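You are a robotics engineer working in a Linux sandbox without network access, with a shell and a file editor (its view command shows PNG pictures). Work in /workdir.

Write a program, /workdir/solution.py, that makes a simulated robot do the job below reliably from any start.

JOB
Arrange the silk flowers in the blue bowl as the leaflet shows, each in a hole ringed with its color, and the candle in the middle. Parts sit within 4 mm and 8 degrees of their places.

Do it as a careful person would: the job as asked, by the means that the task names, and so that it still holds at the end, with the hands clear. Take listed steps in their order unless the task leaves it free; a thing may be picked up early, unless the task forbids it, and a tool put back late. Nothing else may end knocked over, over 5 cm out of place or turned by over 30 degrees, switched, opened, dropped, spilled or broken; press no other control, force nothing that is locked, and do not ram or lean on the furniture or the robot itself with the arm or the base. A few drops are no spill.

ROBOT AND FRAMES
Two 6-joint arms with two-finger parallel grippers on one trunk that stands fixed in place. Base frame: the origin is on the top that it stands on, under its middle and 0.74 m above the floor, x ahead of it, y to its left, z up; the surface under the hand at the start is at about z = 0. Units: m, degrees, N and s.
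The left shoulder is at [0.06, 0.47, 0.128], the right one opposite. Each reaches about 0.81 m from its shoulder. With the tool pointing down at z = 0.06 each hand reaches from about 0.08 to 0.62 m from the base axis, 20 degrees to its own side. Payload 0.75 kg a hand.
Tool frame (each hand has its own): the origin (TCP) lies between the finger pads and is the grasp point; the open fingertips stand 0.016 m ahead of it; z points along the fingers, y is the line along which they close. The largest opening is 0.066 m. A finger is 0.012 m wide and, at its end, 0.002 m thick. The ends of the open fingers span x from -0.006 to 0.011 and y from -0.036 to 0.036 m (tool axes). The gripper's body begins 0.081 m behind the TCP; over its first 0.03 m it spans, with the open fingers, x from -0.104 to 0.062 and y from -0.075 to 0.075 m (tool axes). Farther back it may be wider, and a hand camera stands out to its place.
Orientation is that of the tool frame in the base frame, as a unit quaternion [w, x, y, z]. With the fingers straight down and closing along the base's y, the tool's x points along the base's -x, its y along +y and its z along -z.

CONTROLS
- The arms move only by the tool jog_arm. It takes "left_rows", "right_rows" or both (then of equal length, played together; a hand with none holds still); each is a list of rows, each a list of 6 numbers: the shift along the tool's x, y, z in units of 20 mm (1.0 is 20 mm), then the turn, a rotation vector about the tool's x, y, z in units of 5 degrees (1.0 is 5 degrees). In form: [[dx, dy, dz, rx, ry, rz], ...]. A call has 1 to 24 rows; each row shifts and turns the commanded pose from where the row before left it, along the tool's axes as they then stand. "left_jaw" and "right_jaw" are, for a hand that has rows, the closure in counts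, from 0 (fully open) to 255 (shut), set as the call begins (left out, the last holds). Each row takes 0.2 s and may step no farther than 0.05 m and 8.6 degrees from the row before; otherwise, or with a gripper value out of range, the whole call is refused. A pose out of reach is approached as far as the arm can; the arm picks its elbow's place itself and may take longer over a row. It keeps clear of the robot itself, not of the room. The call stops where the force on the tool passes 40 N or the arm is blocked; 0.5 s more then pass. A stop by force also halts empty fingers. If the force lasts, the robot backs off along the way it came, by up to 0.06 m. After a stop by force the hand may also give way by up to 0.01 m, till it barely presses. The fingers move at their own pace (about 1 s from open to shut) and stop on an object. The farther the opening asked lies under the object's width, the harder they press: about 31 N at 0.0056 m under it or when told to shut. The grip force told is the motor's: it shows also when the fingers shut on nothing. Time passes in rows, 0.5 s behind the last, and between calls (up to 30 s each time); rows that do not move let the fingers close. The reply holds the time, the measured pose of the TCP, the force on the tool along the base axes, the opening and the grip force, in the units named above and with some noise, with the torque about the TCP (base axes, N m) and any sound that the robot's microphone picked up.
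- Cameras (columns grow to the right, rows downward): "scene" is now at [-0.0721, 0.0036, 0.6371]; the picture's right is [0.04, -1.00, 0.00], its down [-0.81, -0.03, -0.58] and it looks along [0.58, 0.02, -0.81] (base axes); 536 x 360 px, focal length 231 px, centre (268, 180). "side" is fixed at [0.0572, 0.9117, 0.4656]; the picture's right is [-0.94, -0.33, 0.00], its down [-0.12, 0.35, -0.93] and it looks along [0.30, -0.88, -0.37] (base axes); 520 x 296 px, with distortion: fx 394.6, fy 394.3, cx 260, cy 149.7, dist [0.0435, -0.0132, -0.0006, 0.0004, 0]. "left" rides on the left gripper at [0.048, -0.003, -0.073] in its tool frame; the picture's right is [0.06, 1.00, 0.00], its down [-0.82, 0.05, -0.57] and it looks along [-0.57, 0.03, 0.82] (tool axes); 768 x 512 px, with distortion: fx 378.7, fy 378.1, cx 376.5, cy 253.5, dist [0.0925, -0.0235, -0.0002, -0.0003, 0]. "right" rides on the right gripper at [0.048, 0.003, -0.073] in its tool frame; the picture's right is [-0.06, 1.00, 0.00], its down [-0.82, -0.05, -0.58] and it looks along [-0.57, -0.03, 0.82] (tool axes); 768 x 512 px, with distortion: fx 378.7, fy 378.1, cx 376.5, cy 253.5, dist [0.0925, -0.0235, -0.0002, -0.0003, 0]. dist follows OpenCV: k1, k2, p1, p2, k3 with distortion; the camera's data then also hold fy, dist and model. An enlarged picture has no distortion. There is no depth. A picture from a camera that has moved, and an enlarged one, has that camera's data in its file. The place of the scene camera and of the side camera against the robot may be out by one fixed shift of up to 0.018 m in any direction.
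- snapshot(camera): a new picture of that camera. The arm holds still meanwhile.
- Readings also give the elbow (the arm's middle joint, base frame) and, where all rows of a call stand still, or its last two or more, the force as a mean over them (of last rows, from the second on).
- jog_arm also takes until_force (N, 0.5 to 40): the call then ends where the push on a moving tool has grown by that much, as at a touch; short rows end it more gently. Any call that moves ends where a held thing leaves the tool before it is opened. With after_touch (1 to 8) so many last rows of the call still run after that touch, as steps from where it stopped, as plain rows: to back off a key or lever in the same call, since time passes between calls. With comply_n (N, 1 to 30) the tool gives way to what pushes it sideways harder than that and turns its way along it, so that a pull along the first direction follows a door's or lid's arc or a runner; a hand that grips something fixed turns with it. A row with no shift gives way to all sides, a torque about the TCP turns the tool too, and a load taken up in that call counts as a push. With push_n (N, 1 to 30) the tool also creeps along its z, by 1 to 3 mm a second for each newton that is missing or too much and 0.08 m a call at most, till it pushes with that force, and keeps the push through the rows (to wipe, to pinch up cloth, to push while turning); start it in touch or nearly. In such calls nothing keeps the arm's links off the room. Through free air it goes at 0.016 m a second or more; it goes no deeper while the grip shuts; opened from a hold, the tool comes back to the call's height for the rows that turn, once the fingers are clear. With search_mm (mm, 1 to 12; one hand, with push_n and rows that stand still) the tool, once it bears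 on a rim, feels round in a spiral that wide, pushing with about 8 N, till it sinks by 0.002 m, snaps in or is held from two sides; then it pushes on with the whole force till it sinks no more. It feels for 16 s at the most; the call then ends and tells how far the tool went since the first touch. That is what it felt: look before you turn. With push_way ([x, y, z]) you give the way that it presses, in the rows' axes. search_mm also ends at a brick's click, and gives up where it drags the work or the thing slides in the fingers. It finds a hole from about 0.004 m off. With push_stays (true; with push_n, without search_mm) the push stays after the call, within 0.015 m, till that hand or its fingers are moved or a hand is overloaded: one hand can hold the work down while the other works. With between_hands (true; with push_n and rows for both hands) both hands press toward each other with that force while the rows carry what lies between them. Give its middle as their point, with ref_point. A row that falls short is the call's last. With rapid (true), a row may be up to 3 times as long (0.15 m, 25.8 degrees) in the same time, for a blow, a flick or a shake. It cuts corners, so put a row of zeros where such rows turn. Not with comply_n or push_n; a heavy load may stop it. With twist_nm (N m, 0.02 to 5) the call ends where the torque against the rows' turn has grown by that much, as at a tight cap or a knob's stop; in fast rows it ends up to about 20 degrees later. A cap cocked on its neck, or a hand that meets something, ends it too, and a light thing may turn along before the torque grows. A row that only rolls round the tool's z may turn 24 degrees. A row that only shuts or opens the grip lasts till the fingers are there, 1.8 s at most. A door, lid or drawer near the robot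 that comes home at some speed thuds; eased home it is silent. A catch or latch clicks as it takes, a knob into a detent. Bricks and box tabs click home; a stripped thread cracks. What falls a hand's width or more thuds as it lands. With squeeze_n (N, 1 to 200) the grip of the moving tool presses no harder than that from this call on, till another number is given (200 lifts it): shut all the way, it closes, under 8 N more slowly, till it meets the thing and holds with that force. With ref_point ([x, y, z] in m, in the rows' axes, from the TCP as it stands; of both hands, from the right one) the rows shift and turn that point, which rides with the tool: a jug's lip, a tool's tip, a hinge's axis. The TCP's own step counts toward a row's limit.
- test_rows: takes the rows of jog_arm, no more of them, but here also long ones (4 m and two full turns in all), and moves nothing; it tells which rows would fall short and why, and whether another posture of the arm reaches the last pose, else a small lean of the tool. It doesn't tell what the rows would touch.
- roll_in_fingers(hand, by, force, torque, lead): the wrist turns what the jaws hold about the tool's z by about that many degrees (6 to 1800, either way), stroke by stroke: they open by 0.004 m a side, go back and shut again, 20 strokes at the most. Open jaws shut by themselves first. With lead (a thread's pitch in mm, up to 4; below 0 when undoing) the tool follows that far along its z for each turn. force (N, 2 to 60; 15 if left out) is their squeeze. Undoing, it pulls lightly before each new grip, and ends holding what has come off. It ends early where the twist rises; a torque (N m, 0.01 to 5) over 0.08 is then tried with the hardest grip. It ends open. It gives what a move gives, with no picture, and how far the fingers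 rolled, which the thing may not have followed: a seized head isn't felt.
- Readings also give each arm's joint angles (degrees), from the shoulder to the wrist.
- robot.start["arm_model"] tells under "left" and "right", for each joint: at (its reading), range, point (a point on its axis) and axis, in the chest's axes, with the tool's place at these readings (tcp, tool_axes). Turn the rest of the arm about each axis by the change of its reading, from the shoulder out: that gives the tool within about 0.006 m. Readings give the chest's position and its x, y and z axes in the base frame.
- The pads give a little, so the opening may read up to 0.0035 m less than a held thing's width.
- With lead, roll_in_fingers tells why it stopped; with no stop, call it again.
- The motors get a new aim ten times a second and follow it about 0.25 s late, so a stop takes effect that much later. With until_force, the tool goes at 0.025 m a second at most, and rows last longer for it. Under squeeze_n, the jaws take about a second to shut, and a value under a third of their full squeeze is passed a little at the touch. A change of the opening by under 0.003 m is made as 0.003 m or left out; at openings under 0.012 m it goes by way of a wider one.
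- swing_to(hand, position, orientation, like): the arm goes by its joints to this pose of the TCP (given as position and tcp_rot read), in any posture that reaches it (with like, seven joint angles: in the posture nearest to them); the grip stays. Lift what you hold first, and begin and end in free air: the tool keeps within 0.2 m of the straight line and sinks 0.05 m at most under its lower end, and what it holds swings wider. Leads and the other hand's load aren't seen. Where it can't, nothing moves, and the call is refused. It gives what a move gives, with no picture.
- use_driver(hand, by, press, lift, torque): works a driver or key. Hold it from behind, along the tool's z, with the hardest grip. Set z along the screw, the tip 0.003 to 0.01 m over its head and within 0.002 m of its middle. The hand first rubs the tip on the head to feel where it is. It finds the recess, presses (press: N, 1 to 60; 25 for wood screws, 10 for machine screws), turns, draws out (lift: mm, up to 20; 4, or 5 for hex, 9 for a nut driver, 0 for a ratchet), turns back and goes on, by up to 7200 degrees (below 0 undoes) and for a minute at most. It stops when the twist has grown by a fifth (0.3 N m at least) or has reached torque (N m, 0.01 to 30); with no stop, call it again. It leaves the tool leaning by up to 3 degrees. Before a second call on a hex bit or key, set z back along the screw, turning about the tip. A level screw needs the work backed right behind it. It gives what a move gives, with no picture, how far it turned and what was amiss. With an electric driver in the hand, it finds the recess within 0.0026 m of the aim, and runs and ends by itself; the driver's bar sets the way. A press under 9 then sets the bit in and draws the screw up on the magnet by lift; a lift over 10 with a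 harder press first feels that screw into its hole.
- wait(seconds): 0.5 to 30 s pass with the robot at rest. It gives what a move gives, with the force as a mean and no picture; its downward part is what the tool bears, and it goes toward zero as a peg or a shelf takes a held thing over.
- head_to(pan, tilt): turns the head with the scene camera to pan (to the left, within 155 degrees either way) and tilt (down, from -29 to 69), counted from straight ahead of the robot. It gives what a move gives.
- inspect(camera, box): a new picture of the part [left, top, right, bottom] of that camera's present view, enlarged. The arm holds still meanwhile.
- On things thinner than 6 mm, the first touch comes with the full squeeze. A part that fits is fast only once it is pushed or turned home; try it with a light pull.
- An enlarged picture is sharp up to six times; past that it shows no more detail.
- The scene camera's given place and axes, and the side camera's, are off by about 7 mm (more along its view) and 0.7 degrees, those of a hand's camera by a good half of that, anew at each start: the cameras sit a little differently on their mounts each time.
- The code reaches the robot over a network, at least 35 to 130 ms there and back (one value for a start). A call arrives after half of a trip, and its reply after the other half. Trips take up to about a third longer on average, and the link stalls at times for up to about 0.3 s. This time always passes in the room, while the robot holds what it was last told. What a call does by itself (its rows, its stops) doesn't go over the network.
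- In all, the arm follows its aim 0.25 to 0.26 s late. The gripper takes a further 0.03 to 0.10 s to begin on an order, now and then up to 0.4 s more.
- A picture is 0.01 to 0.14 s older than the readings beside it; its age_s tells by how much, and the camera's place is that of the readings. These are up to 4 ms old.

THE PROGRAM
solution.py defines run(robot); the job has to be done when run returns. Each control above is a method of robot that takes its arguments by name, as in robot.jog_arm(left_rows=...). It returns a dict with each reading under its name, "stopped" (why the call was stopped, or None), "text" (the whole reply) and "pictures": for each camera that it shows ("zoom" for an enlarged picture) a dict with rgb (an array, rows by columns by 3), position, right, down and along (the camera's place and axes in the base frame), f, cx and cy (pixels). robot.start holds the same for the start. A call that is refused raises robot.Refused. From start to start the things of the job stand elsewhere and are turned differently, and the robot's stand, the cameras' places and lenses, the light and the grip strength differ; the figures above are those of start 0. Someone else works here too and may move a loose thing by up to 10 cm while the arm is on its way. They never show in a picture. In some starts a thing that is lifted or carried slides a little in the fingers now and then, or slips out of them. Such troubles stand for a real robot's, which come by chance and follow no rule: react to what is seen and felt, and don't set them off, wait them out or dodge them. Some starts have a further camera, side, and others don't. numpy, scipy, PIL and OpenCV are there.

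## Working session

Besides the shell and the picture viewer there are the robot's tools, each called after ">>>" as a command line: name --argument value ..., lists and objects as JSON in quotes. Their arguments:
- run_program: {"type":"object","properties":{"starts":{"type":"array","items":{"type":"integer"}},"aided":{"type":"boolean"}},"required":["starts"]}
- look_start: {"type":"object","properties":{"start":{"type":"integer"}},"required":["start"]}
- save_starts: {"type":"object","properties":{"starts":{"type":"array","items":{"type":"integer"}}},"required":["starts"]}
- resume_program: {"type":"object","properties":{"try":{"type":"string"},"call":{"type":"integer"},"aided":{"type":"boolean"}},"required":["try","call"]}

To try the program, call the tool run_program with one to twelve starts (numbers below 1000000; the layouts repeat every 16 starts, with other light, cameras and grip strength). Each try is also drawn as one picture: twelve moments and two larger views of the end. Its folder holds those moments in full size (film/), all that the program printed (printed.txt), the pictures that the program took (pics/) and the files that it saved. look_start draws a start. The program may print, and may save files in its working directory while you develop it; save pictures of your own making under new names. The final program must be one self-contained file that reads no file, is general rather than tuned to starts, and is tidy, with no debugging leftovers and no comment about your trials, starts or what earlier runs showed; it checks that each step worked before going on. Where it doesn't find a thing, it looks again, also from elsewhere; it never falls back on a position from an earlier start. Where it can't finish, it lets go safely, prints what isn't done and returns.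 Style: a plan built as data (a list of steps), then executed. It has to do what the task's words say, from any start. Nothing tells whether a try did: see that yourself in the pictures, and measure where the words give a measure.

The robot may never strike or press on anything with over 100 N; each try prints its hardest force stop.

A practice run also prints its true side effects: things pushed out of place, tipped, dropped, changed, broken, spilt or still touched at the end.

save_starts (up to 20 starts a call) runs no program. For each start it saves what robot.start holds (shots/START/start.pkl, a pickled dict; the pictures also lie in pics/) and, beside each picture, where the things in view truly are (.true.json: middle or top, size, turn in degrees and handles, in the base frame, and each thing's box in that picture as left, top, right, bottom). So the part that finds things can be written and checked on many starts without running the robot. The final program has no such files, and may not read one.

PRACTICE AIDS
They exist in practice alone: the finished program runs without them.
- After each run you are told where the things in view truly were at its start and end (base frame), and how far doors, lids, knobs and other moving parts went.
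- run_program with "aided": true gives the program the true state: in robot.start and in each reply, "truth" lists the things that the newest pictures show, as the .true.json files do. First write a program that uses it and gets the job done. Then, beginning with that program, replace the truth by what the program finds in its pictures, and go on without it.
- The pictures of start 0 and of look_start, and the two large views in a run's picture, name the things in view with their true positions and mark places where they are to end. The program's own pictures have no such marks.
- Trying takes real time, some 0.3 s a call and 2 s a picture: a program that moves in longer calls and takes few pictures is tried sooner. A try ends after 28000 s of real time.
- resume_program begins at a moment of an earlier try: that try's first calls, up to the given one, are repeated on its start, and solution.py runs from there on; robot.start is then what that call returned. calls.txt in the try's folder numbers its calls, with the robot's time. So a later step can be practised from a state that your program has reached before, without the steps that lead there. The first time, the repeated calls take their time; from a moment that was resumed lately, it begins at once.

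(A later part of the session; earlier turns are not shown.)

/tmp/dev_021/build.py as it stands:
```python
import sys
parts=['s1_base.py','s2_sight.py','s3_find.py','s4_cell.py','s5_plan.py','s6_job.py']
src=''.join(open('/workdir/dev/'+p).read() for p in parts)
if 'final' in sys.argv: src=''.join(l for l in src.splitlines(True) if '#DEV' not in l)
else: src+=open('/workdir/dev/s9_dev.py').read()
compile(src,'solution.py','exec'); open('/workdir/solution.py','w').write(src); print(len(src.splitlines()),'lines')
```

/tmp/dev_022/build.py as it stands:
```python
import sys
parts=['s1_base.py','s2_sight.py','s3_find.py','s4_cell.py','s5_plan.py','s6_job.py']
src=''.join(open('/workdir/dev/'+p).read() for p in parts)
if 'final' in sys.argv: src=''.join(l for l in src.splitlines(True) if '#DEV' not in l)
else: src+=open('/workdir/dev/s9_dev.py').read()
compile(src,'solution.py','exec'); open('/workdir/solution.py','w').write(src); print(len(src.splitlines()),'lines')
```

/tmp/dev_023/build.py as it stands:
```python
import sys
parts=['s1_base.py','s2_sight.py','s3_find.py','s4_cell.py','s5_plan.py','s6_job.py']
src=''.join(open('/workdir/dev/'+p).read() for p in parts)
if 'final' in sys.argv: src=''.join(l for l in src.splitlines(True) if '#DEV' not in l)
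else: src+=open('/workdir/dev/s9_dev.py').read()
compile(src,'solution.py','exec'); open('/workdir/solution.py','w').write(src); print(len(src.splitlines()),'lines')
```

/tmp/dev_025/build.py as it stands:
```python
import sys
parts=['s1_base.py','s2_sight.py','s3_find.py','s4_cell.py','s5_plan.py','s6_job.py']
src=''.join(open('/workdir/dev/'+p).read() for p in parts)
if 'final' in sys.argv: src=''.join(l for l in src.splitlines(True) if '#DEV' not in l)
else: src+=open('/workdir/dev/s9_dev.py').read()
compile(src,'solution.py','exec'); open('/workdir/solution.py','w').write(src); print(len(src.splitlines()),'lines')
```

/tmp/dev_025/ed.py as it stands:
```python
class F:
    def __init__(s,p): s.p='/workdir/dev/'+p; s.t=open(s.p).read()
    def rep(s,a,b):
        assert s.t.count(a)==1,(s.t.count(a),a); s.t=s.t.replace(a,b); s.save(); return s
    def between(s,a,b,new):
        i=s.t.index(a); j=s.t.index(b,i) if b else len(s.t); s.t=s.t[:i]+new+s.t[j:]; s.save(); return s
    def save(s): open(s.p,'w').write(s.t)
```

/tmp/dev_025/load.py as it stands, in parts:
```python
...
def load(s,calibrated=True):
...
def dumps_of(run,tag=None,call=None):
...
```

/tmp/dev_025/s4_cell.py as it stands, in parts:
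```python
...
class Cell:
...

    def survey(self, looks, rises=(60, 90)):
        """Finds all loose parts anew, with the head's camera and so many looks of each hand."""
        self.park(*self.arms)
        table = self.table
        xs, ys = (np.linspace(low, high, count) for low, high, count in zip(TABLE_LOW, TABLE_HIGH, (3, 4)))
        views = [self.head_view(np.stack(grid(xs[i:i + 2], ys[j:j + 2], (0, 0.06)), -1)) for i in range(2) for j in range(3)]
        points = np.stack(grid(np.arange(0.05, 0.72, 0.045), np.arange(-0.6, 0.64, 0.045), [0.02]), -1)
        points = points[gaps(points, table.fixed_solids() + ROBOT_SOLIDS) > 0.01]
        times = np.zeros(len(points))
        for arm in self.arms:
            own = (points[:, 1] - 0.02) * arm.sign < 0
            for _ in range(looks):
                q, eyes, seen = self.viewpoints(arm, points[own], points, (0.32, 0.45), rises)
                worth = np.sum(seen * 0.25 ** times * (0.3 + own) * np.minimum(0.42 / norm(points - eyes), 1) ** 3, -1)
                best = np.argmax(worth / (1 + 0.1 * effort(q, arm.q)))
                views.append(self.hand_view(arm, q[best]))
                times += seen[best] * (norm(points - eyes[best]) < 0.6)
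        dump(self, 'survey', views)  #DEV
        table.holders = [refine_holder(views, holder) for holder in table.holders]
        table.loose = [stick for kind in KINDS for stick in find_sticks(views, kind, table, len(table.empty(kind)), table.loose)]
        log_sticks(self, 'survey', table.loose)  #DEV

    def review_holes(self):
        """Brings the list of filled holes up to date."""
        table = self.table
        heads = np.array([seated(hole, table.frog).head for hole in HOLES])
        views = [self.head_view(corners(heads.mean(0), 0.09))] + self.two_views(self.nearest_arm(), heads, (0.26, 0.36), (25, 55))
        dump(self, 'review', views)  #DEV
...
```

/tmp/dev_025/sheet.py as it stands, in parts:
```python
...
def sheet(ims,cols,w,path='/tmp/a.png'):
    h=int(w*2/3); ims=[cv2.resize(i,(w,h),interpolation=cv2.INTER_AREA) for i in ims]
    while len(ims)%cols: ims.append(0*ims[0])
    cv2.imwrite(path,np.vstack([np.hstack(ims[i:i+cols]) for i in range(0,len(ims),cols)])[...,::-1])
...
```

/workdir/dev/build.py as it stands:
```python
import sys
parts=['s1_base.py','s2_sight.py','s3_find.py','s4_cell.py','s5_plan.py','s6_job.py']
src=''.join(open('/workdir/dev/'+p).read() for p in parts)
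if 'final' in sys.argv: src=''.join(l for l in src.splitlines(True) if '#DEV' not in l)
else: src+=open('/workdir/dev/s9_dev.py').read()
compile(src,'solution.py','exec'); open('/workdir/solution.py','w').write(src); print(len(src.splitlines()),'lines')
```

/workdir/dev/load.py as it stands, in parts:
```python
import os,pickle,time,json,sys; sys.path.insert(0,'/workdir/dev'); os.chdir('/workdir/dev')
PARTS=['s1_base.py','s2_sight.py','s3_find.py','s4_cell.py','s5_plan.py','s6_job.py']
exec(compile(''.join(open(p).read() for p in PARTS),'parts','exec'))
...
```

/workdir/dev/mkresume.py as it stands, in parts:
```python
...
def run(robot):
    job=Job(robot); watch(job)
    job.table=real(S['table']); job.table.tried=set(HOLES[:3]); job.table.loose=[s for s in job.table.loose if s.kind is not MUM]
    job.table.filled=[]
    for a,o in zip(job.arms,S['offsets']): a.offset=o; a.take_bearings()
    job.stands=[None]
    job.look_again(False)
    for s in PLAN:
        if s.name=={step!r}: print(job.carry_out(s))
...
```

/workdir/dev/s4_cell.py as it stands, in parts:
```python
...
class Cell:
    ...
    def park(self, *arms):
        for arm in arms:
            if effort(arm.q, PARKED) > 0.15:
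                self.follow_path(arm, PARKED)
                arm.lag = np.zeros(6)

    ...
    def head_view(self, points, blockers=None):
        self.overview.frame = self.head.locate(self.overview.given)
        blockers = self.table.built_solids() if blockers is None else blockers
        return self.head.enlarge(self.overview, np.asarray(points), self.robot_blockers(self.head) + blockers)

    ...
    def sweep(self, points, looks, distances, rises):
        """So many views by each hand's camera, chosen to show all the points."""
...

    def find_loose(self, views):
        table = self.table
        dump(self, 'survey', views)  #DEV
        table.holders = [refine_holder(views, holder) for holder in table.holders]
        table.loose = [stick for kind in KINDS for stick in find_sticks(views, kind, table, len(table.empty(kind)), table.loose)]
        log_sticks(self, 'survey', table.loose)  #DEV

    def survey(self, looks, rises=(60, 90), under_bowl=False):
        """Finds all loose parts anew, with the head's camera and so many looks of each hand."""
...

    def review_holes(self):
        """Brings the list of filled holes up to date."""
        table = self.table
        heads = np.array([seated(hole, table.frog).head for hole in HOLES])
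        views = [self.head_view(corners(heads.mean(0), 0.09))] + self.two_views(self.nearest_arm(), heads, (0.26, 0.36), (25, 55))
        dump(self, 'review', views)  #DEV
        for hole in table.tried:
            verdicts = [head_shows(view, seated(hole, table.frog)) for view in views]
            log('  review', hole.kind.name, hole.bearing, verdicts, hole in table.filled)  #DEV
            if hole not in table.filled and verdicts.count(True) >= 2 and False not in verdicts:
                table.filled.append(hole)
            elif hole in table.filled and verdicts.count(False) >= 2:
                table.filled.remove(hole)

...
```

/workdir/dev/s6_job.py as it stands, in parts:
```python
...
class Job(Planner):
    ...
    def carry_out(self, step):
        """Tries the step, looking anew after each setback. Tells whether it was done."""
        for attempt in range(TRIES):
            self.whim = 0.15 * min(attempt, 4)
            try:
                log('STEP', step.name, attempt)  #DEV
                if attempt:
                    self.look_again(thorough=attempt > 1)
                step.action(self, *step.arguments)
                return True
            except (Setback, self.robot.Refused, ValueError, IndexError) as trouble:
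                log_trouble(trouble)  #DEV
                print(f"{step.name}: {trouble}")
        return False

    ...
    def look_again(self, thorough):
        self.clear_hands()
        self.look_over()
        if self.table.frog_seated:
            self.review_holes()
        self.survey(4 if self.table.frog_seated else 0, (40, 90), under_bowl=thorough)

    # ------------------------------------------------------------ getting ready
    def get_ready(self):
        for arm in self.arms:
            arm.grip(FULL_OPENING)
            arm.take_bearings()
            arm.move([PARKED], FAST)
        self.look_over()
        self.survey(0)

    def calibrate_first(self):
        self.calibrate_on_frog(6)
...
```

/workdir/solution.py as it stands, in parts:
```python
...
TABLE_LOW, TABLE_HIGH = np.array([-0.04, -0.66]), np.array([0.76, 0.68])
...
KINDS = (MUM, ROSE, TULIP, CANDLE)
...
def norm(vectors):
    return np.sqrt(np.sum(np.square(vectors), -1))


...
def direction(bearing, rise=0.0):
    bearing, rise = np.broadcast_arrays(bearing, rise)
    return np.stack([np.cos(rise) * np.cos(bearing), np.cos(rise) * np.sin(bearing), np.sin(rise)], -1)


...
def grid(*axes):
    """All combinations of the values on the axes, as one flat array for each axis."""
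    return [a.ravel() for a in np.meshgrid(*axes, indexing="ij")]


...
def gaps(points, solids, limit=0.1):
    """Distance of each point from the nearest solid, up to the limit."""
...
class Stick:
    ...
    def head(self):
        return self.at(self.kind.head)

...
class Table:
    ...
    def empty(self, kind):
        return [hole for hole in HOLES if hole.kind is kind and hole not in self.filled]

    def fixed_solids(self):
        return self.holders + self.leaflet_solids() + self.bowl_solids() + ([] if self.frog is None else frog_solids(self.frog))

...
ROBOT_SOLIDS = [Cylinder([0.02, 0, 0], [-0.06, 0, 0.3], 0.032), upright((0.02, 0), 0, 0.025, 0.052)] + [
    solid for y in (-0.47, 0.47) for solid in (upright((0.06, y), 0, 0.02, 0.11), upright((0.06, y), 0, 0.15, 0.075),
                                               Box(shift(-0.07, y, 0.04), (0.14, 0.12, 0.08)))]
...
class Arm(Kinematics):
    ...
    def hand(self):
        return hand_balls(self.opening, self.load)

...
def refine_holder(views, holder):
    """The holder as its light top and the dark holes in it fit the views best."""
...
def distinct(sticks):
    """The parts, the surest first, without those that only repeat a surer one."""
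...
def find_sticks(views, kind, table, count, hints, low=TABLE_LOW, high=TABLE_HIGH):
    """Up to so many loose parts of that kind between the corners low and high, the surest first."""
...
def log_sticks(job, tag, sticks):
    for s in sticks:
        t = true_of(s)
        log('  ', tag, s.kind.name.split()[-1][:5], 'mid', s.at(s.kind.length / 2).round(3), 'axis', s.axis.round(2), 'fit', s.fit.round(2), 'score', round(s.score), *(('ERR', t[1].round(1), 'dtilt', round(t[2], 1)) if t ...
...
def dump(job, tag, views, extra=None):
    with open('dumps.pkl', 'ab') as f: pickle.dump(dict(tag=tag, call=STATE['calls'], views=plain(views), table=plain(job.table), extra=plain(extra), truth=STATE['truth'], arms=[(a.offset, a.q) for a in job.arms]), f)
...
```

```bash
cd /workdir/dev; grep "survey\|SETB" ../runs/029_start121/dev.txt | cut -c1-220; python - <<'EOF'
exec(open('/workdir/dev/load.py').read())
d=list(dumps_of('029_start121','survey'))[-1]
sheet([v.rgb for v in d['views'][-8:]],4,480)
EOF
```

```text
[39|47|560s]    survey rose mid [ 0.197 -0.008  0.018] axis [0.97 0.06 0.23] fit [0.94 0.68 0.99] score 101
[39|47|560s]    survey rose mid [ 0.623 -0.319  0.014] axis [-0.51 -0.85  0.16] fit [0.97 0.81 1.  ] score 97
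[39|47|560s]    survey rose mid [ 0.215 -0.371  0.01 ] axis [-0.93 -0.31  0.19] fit [0.83 0.7  1.  ] score 70
[39|47|560s]    survey tulip mid [0.271 0.039 0.011] axis [ 0.33 -0.94  0.09] fit [0.82 0.78 1.  ] score 96
[39|47|560s]    survey tulip mid [0.507 0.127 0.01 ] axis [ 0.5  -0.86  0.1 ] fit [0.78 0.81 0.96] score 87
[39|47|560s]    survey tulip mid [ 0.505 -0.3    0.012] axis [ 0.18 -0.98  0.07] fit [0.95 0.82 0.94] score 67
[39|47|560s]    survey candl mid [0.443 0.446 0.104] axis [-0.01 -0.01  1.  ] fit [0.68 0.   0.99] score 33
[58|66|602s]    survey chrys mid [0.479 0.029 0.017] axis [-0.39  0.9   0.21] fit [0.69 0.61 0.46] score 91
[58|66|602s]    survey rose mid [ 0.198 -0.009  0.016] axis [0.98 0.05 0.19] fit [0.86 0.67 0.97] score 239
[58|66|602s]    survey rose mid [ 0.621 -0.317  0.017] axis [-0.56 -0.8   0.21] fit [0.75 0.75 0.93] score 121
[58|66|602s]    survey rose mid [ 0.212 -0.366  0.016] axis [-0.94 -0.27  0.23] fit [0.65 0.64 0.98] score 76
[58|66|602s]    survey tulip mid [0.27  0.038 0.013] axis [ 0.32 -0.94  0.1 ] fit [0.74 0.66 0.6 ] score 198
[58|66|602s]    survey tulip mid [0.506 0.127 0.01 ] axis [ 0.48 -0.87  0.09] fit [0.7  0.67 0.81] score 147
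[58|66|602s]    survey tulip mid [ 0.504 -0.3    0.012] axis [ 0.18 -0.98  0.07] fit [0.95 0.73 0.95] score 74
[58|66|602s]    survey candl mid [0.443 0.446 0.104] axis [ 0.   -0.01  1.  ] fit [0.5  0.   0.51] score 34
mismatch 113 27Traceback (most recent call last):
  File "<stdin>", line 2, in <module>
  File "<string>", line 57, in dumps_of
  File "<string>", line 43, in real
  File "<string>", line 50, in real
KeyError: 17
```

View /tmp/a.png

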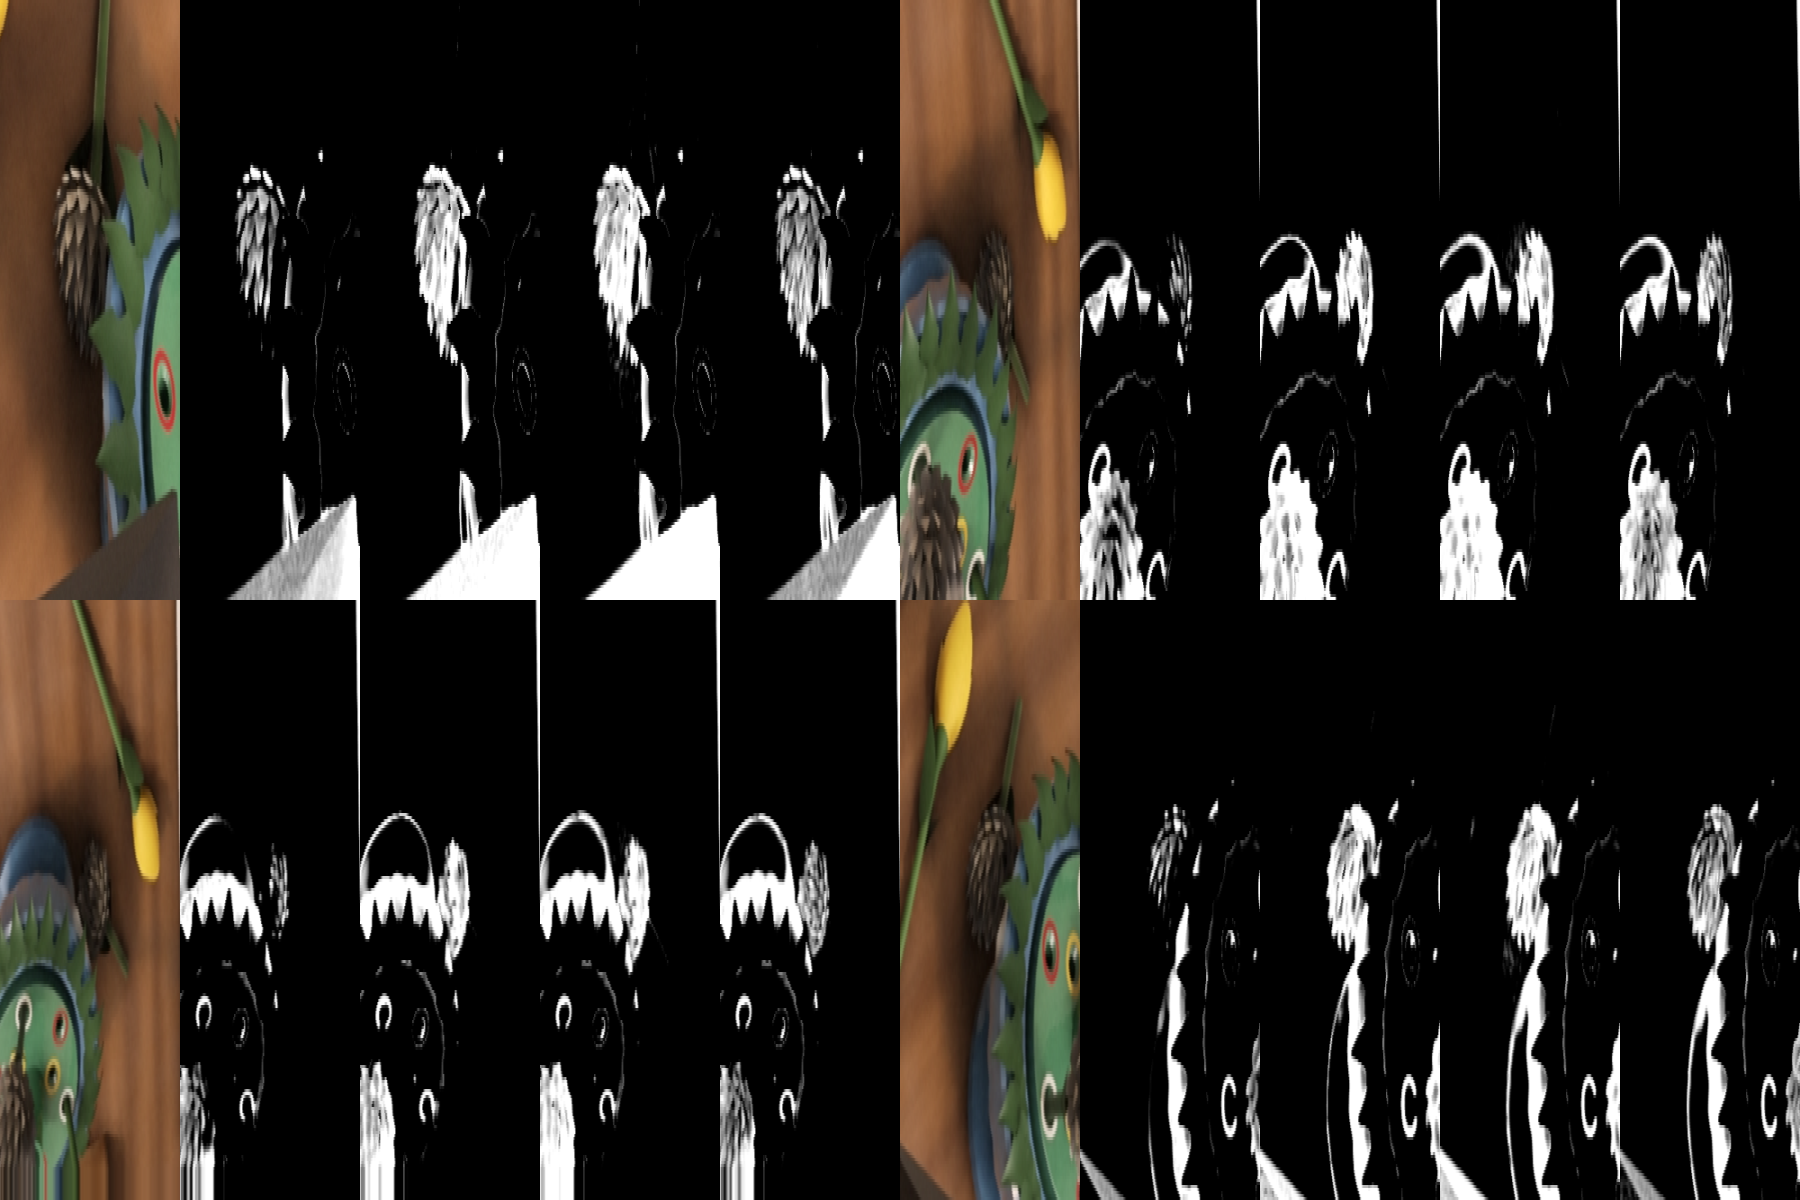

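```bash
cd /workdir/dev; cat > /tmp/e.py <<'EOF'
from ed import F
f=F('s4_cell.py')
f.between('    def find_loose(self','    def review_holes','''    def survey(self, looks, rises=(60, 90)):
        """Finds all loose parts anew, with the head's camera and so many looks of each hand."""
        self.park(*self.arms)
        table = self.table
        xs, ys = (np.linspace(low, high, count) for low, high, count in zip(TABLE_LOW, TABLE_HIGH, (3, 4)))
        views = [self.head_view(np.stack(grid(xs[i:i + 2], ys[j:j + 2], (0, 0.06)), -1)) for i in range(2) for j in range(3)]
        points = np.stack(grid(np.arange(0.05, 0.72, 0.045), np.arange(-0.6, 0.64, 0.045), [0.02]), -1)
        views += self.sweep(points[gaps(points, table.fixed_solids() + ROBOT_SOLIDS) > 0.01], looks, (0.32, 0.45), rises)
        dump(self, 'survey', views)  #DEV
        table.holders = [refine_holder(views, holder) for holder in table.holders]
        table.loose = [stick for kind in KINDS for stick in find_sticks(views, kind, table, len(table.empty(kind)), table.loose)]
        log_sticks(self, 'survey', table.loose)  #DEV

    def look_under_bowl(self):
        """Adds the loose parts that the bowl hides from above."""
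        table, loose = self.table, []
        foot = np.r_[table.bowl, 0.02] + direction(np.arange(24) * np.pi / 12) * np.tile([[0.075], [0.1]], (12, 1))
        views = self.sweep(foot, 4, (0.22, 0.34), (25, 70))
        dump(self, 'under', views)  #DEV
        for kind in KINDS:
            count, known = len(table.empty(kind)), [stick for stick in table.loose if stick.kind is kind]
            found = find_sticks(views, kind, table, count, [], table.bowl - 0.15, table.bowl + 0.15)
            loose += distinct(known + [stick for stick in found if norm(stick.head[:2] - table.bowl) < 0.15])[:count]
        table.loose = loose
        log_sticks(self, 'under', table.loose)  #DEV

''')
f=F('s6_job.py')
f.rep('thorough=attempt > 1','thorough=attempt % 2 == 0')
f.rep('''        if self.table.frog_seated:
            self.review_holes()
        self.survey(4 if self.table.frog_seated else 0, (40, 90), under_bowl=thorough)
''','''        if not self.table.frog_seated:
            return self.survey(0)
        self.review_holes()
        self.survey(4, (40, 90))
        if thorough:
            self.look_under_bowl()
''')
f.rep('''            return self.survey(0)
''','''            self.survey(0)
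            return
''')
EOF
PYTHONPATH=. python /tmp/e.py; python mkresume.py 121 026_start121 326 "set white chrysanthemum 3";  sed -i 's/job.look_again(False)/job.look_again(True)/' ../solution.py
```

```text
2226 lines
```

>>> resume_program --try "025_start121" --call 266

```text
start 121: the program ran to its end; ended at 745 s after 131 calls; force stops 0; side effects: none; picture: runs/030_start121/film.png
truly, at the start (base frame, m): footed bowl middle [0.375, 0.053, 0.036], turned -91.0 degrees; flower frog middle [0.197, 0.195, 0.027], turned -125.0 degrees; white silk chrysanthemum middle [0.144, -0.254, 0.016], turned -90.0 degrees; red silk rose middle [0.619, -0.313, 0.013], turned 158.0 degrees; white silk chrysanthemum middle [0.505, 0.037, 0.016], turned 95.0 degrees; red silk rose middle [0.193, -0.009, 0.013], turned -77.0 degrees; white silk chrysanthemum middle [0.333, 0.346, 0.016], turned 79.0 degrees; red silk rose middle [0.212, -0.366, 0.013], turned 119.0 degrees; yellow silk tulip middle [0.526, 0.14, 0.011], turned 12.0 degrees; yellow silk tulip middle [0.267, 0.041, 0.011], turned 10.0 degrees; yellow silk tulip middle [0.502, -0.296, 0.011], turned 11.0 degrees; taper candle middle [0.436, 0.445, 0.102], turned -90.0 degrees; stem holder middle [0.31, -0.23, 0.018], turned -90.0 degrees; stem holder middle [0.42, -0.23, 0.018], turned -90.0 degrees; stem holder middle [0.437, 0.377, 0.018], turned -90.0 degrees
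truly, at the end (base frame, m): footed bowl middle [0.375, 0.053, 0.036], turned -91.0 degrees; flower frog middle [0.375, 0.052, 0.074], turned -31.0 degrees; white silk chrysanthemum middle [0.427, 0.022, 0.105], turned -1.0 degrees; red silk rose middle [0.619, -0.313, 0.013], turned 158.0 degrees; white silk chrysanthemum middle [0.323, 0.023, 0.105], turned -47.0 degrees; red silk rose middle [0.193, -0.009, 0.013], turned -77.0 degrees; white silk chrysanthemum middle [0.376, 0.112, 0.105], turned 41.0 degrees; red silk rose middle [0.212, -0.366, 0.013], turned 119.0 degrees; yellow silk tulip middle [0.5, 0.13, 0.011], turned 30.0 degrees; yellow silk tulip middle [0.267, 0.041, 0.011], turned 10.0 degrees; yellow silk tulip middle [0.502, -0.296, 0.011], turned 11.0 degrees; taper candle middle [0.436, 0.445, 0.102], turned -90.0 degrees; stem holder middle [0.31, -0.23, 0.018], turned -90.0 degrees; stem holder middle [0.42, -0.23, 0.018], turned -90.0 degrees; centerpiece leaflet middle [0.683, 0.022, 0.133], turned -91.0 degrees; stem holder middle [0.437, 0.377, 0.018], turned -90.0 degrees
True
```

```bash
cd /workdir/dev; grep "survey\|SETB\|under\|close\|errand\|pushed" ../runs/030_start121/dev.txt | cut -c1-200; python build.py
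```

```text
[39|47|560s]    survey rose mid [ 0.198 -0.008  0.017] axis [0.98 0.06 0.21] fit [0.94 0.71 0.99] score 103
[39|47|560s]    survey rose mid [ 0.623 -0.319  0.014] axis [-0.51 -0.85  0.15] fit [0.96 0.85 1.  ] score 97
[39|47|560s]    survey rose mid [ 0.214 -0.371  0.011] axis [-0.93 -0.32  0.18] fit [0.83 0.7  1.  ] score 71
[39|47|560s]    survey tulip mid [0.271 0.039 0.011] axis [ 0.33 -0.94  0.09] fit [0.83 0.77 1.  ] score 96
[39|47|560s]    survey tulip mid [0.507 0.127 0.01 ] axis [ 0.49 -0.86  0.1 ] fit [0.79 0.82 0.95] score 87
[39|47|560s]    survey tulip mid [ 0.505 -0.3    0.011] axis [ 0.18 -0.98  0.07] fit [0.95 0.82 0.94] score 66
[39|47|560s]    survey candl mid [0.443 0.446 0.104] axis [-0.01 -0.01  1.  ] fit [0.67 0.   0.98] score 33
[61|69|616s]    under chrys mid [0.479 0.03  0.016] axis [-0.38  0.91  0.19] fit [0.57 0.36 0.5 ] score 57
[61|69|616s]    under rose mid [ 0.198 -0.008  0.017] axis [0.98 0.06 0.21] fit [0.94 0.71 0.99] score 103
[61|69|616s]    under rose mid [ 0.623 -0.319  0.014] axis [-0.51 -0.85  0.15] fit [0.96 0.85 1.  ] score 97
[61|69|616s]    under rose mid [ 0.214 -0.371  0.011] axis [-0.93 -0.32  0.18] fit [0.83 0.7  1.  ] score 71
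[61|69|616s]    under tulip mid [0.271 0.039 0.011] axis [ 0.33 -0.94  0.09] fit [0.83 0.77 1.  ] score 96
[61|69|616s]    under tulip mid [0.507 0.127 0.01 ] axis [ 0.49 -0.86  0.1 ] fit [0.79 0.82 0.95] score 87
[61|69|616s]    under tulip mid [ 0.505 -0.3    0.011] axis [ 0.18 -0.98  0.07] fit [0.95 0.82 0.94] score 66
[61|69|616s]    under candl mid [0.443 0.446 0.104] axis [-0.01 -0.01  1.  ] fit [0.67 0.   0.98] score 33
[66|74|631s]    close chrys mid [0.477 0.028 0.015] axis [-0.43  0.88  0.2 ] fit [1.   0.99 0.24] score 41
[66|74|631s]   errand right lean -115 at 0.033 hole None [0.4592 0.0658 0.0236]
[99|108|691s]    close chrys mid [ 0.178 -0.191  0.015] axis [ 0.12 -0.97  0.2 ] fit [1.   1.   0.95] score 58
[99|108|691s]   errand right lean 45 at 0.102 hole 120 [ 0.1836 -0.2325  0.0234]
[128|140|740s]   pushed 25.6 True [-3.7 -4.7  4.8] 0.0353
2226 lines
```

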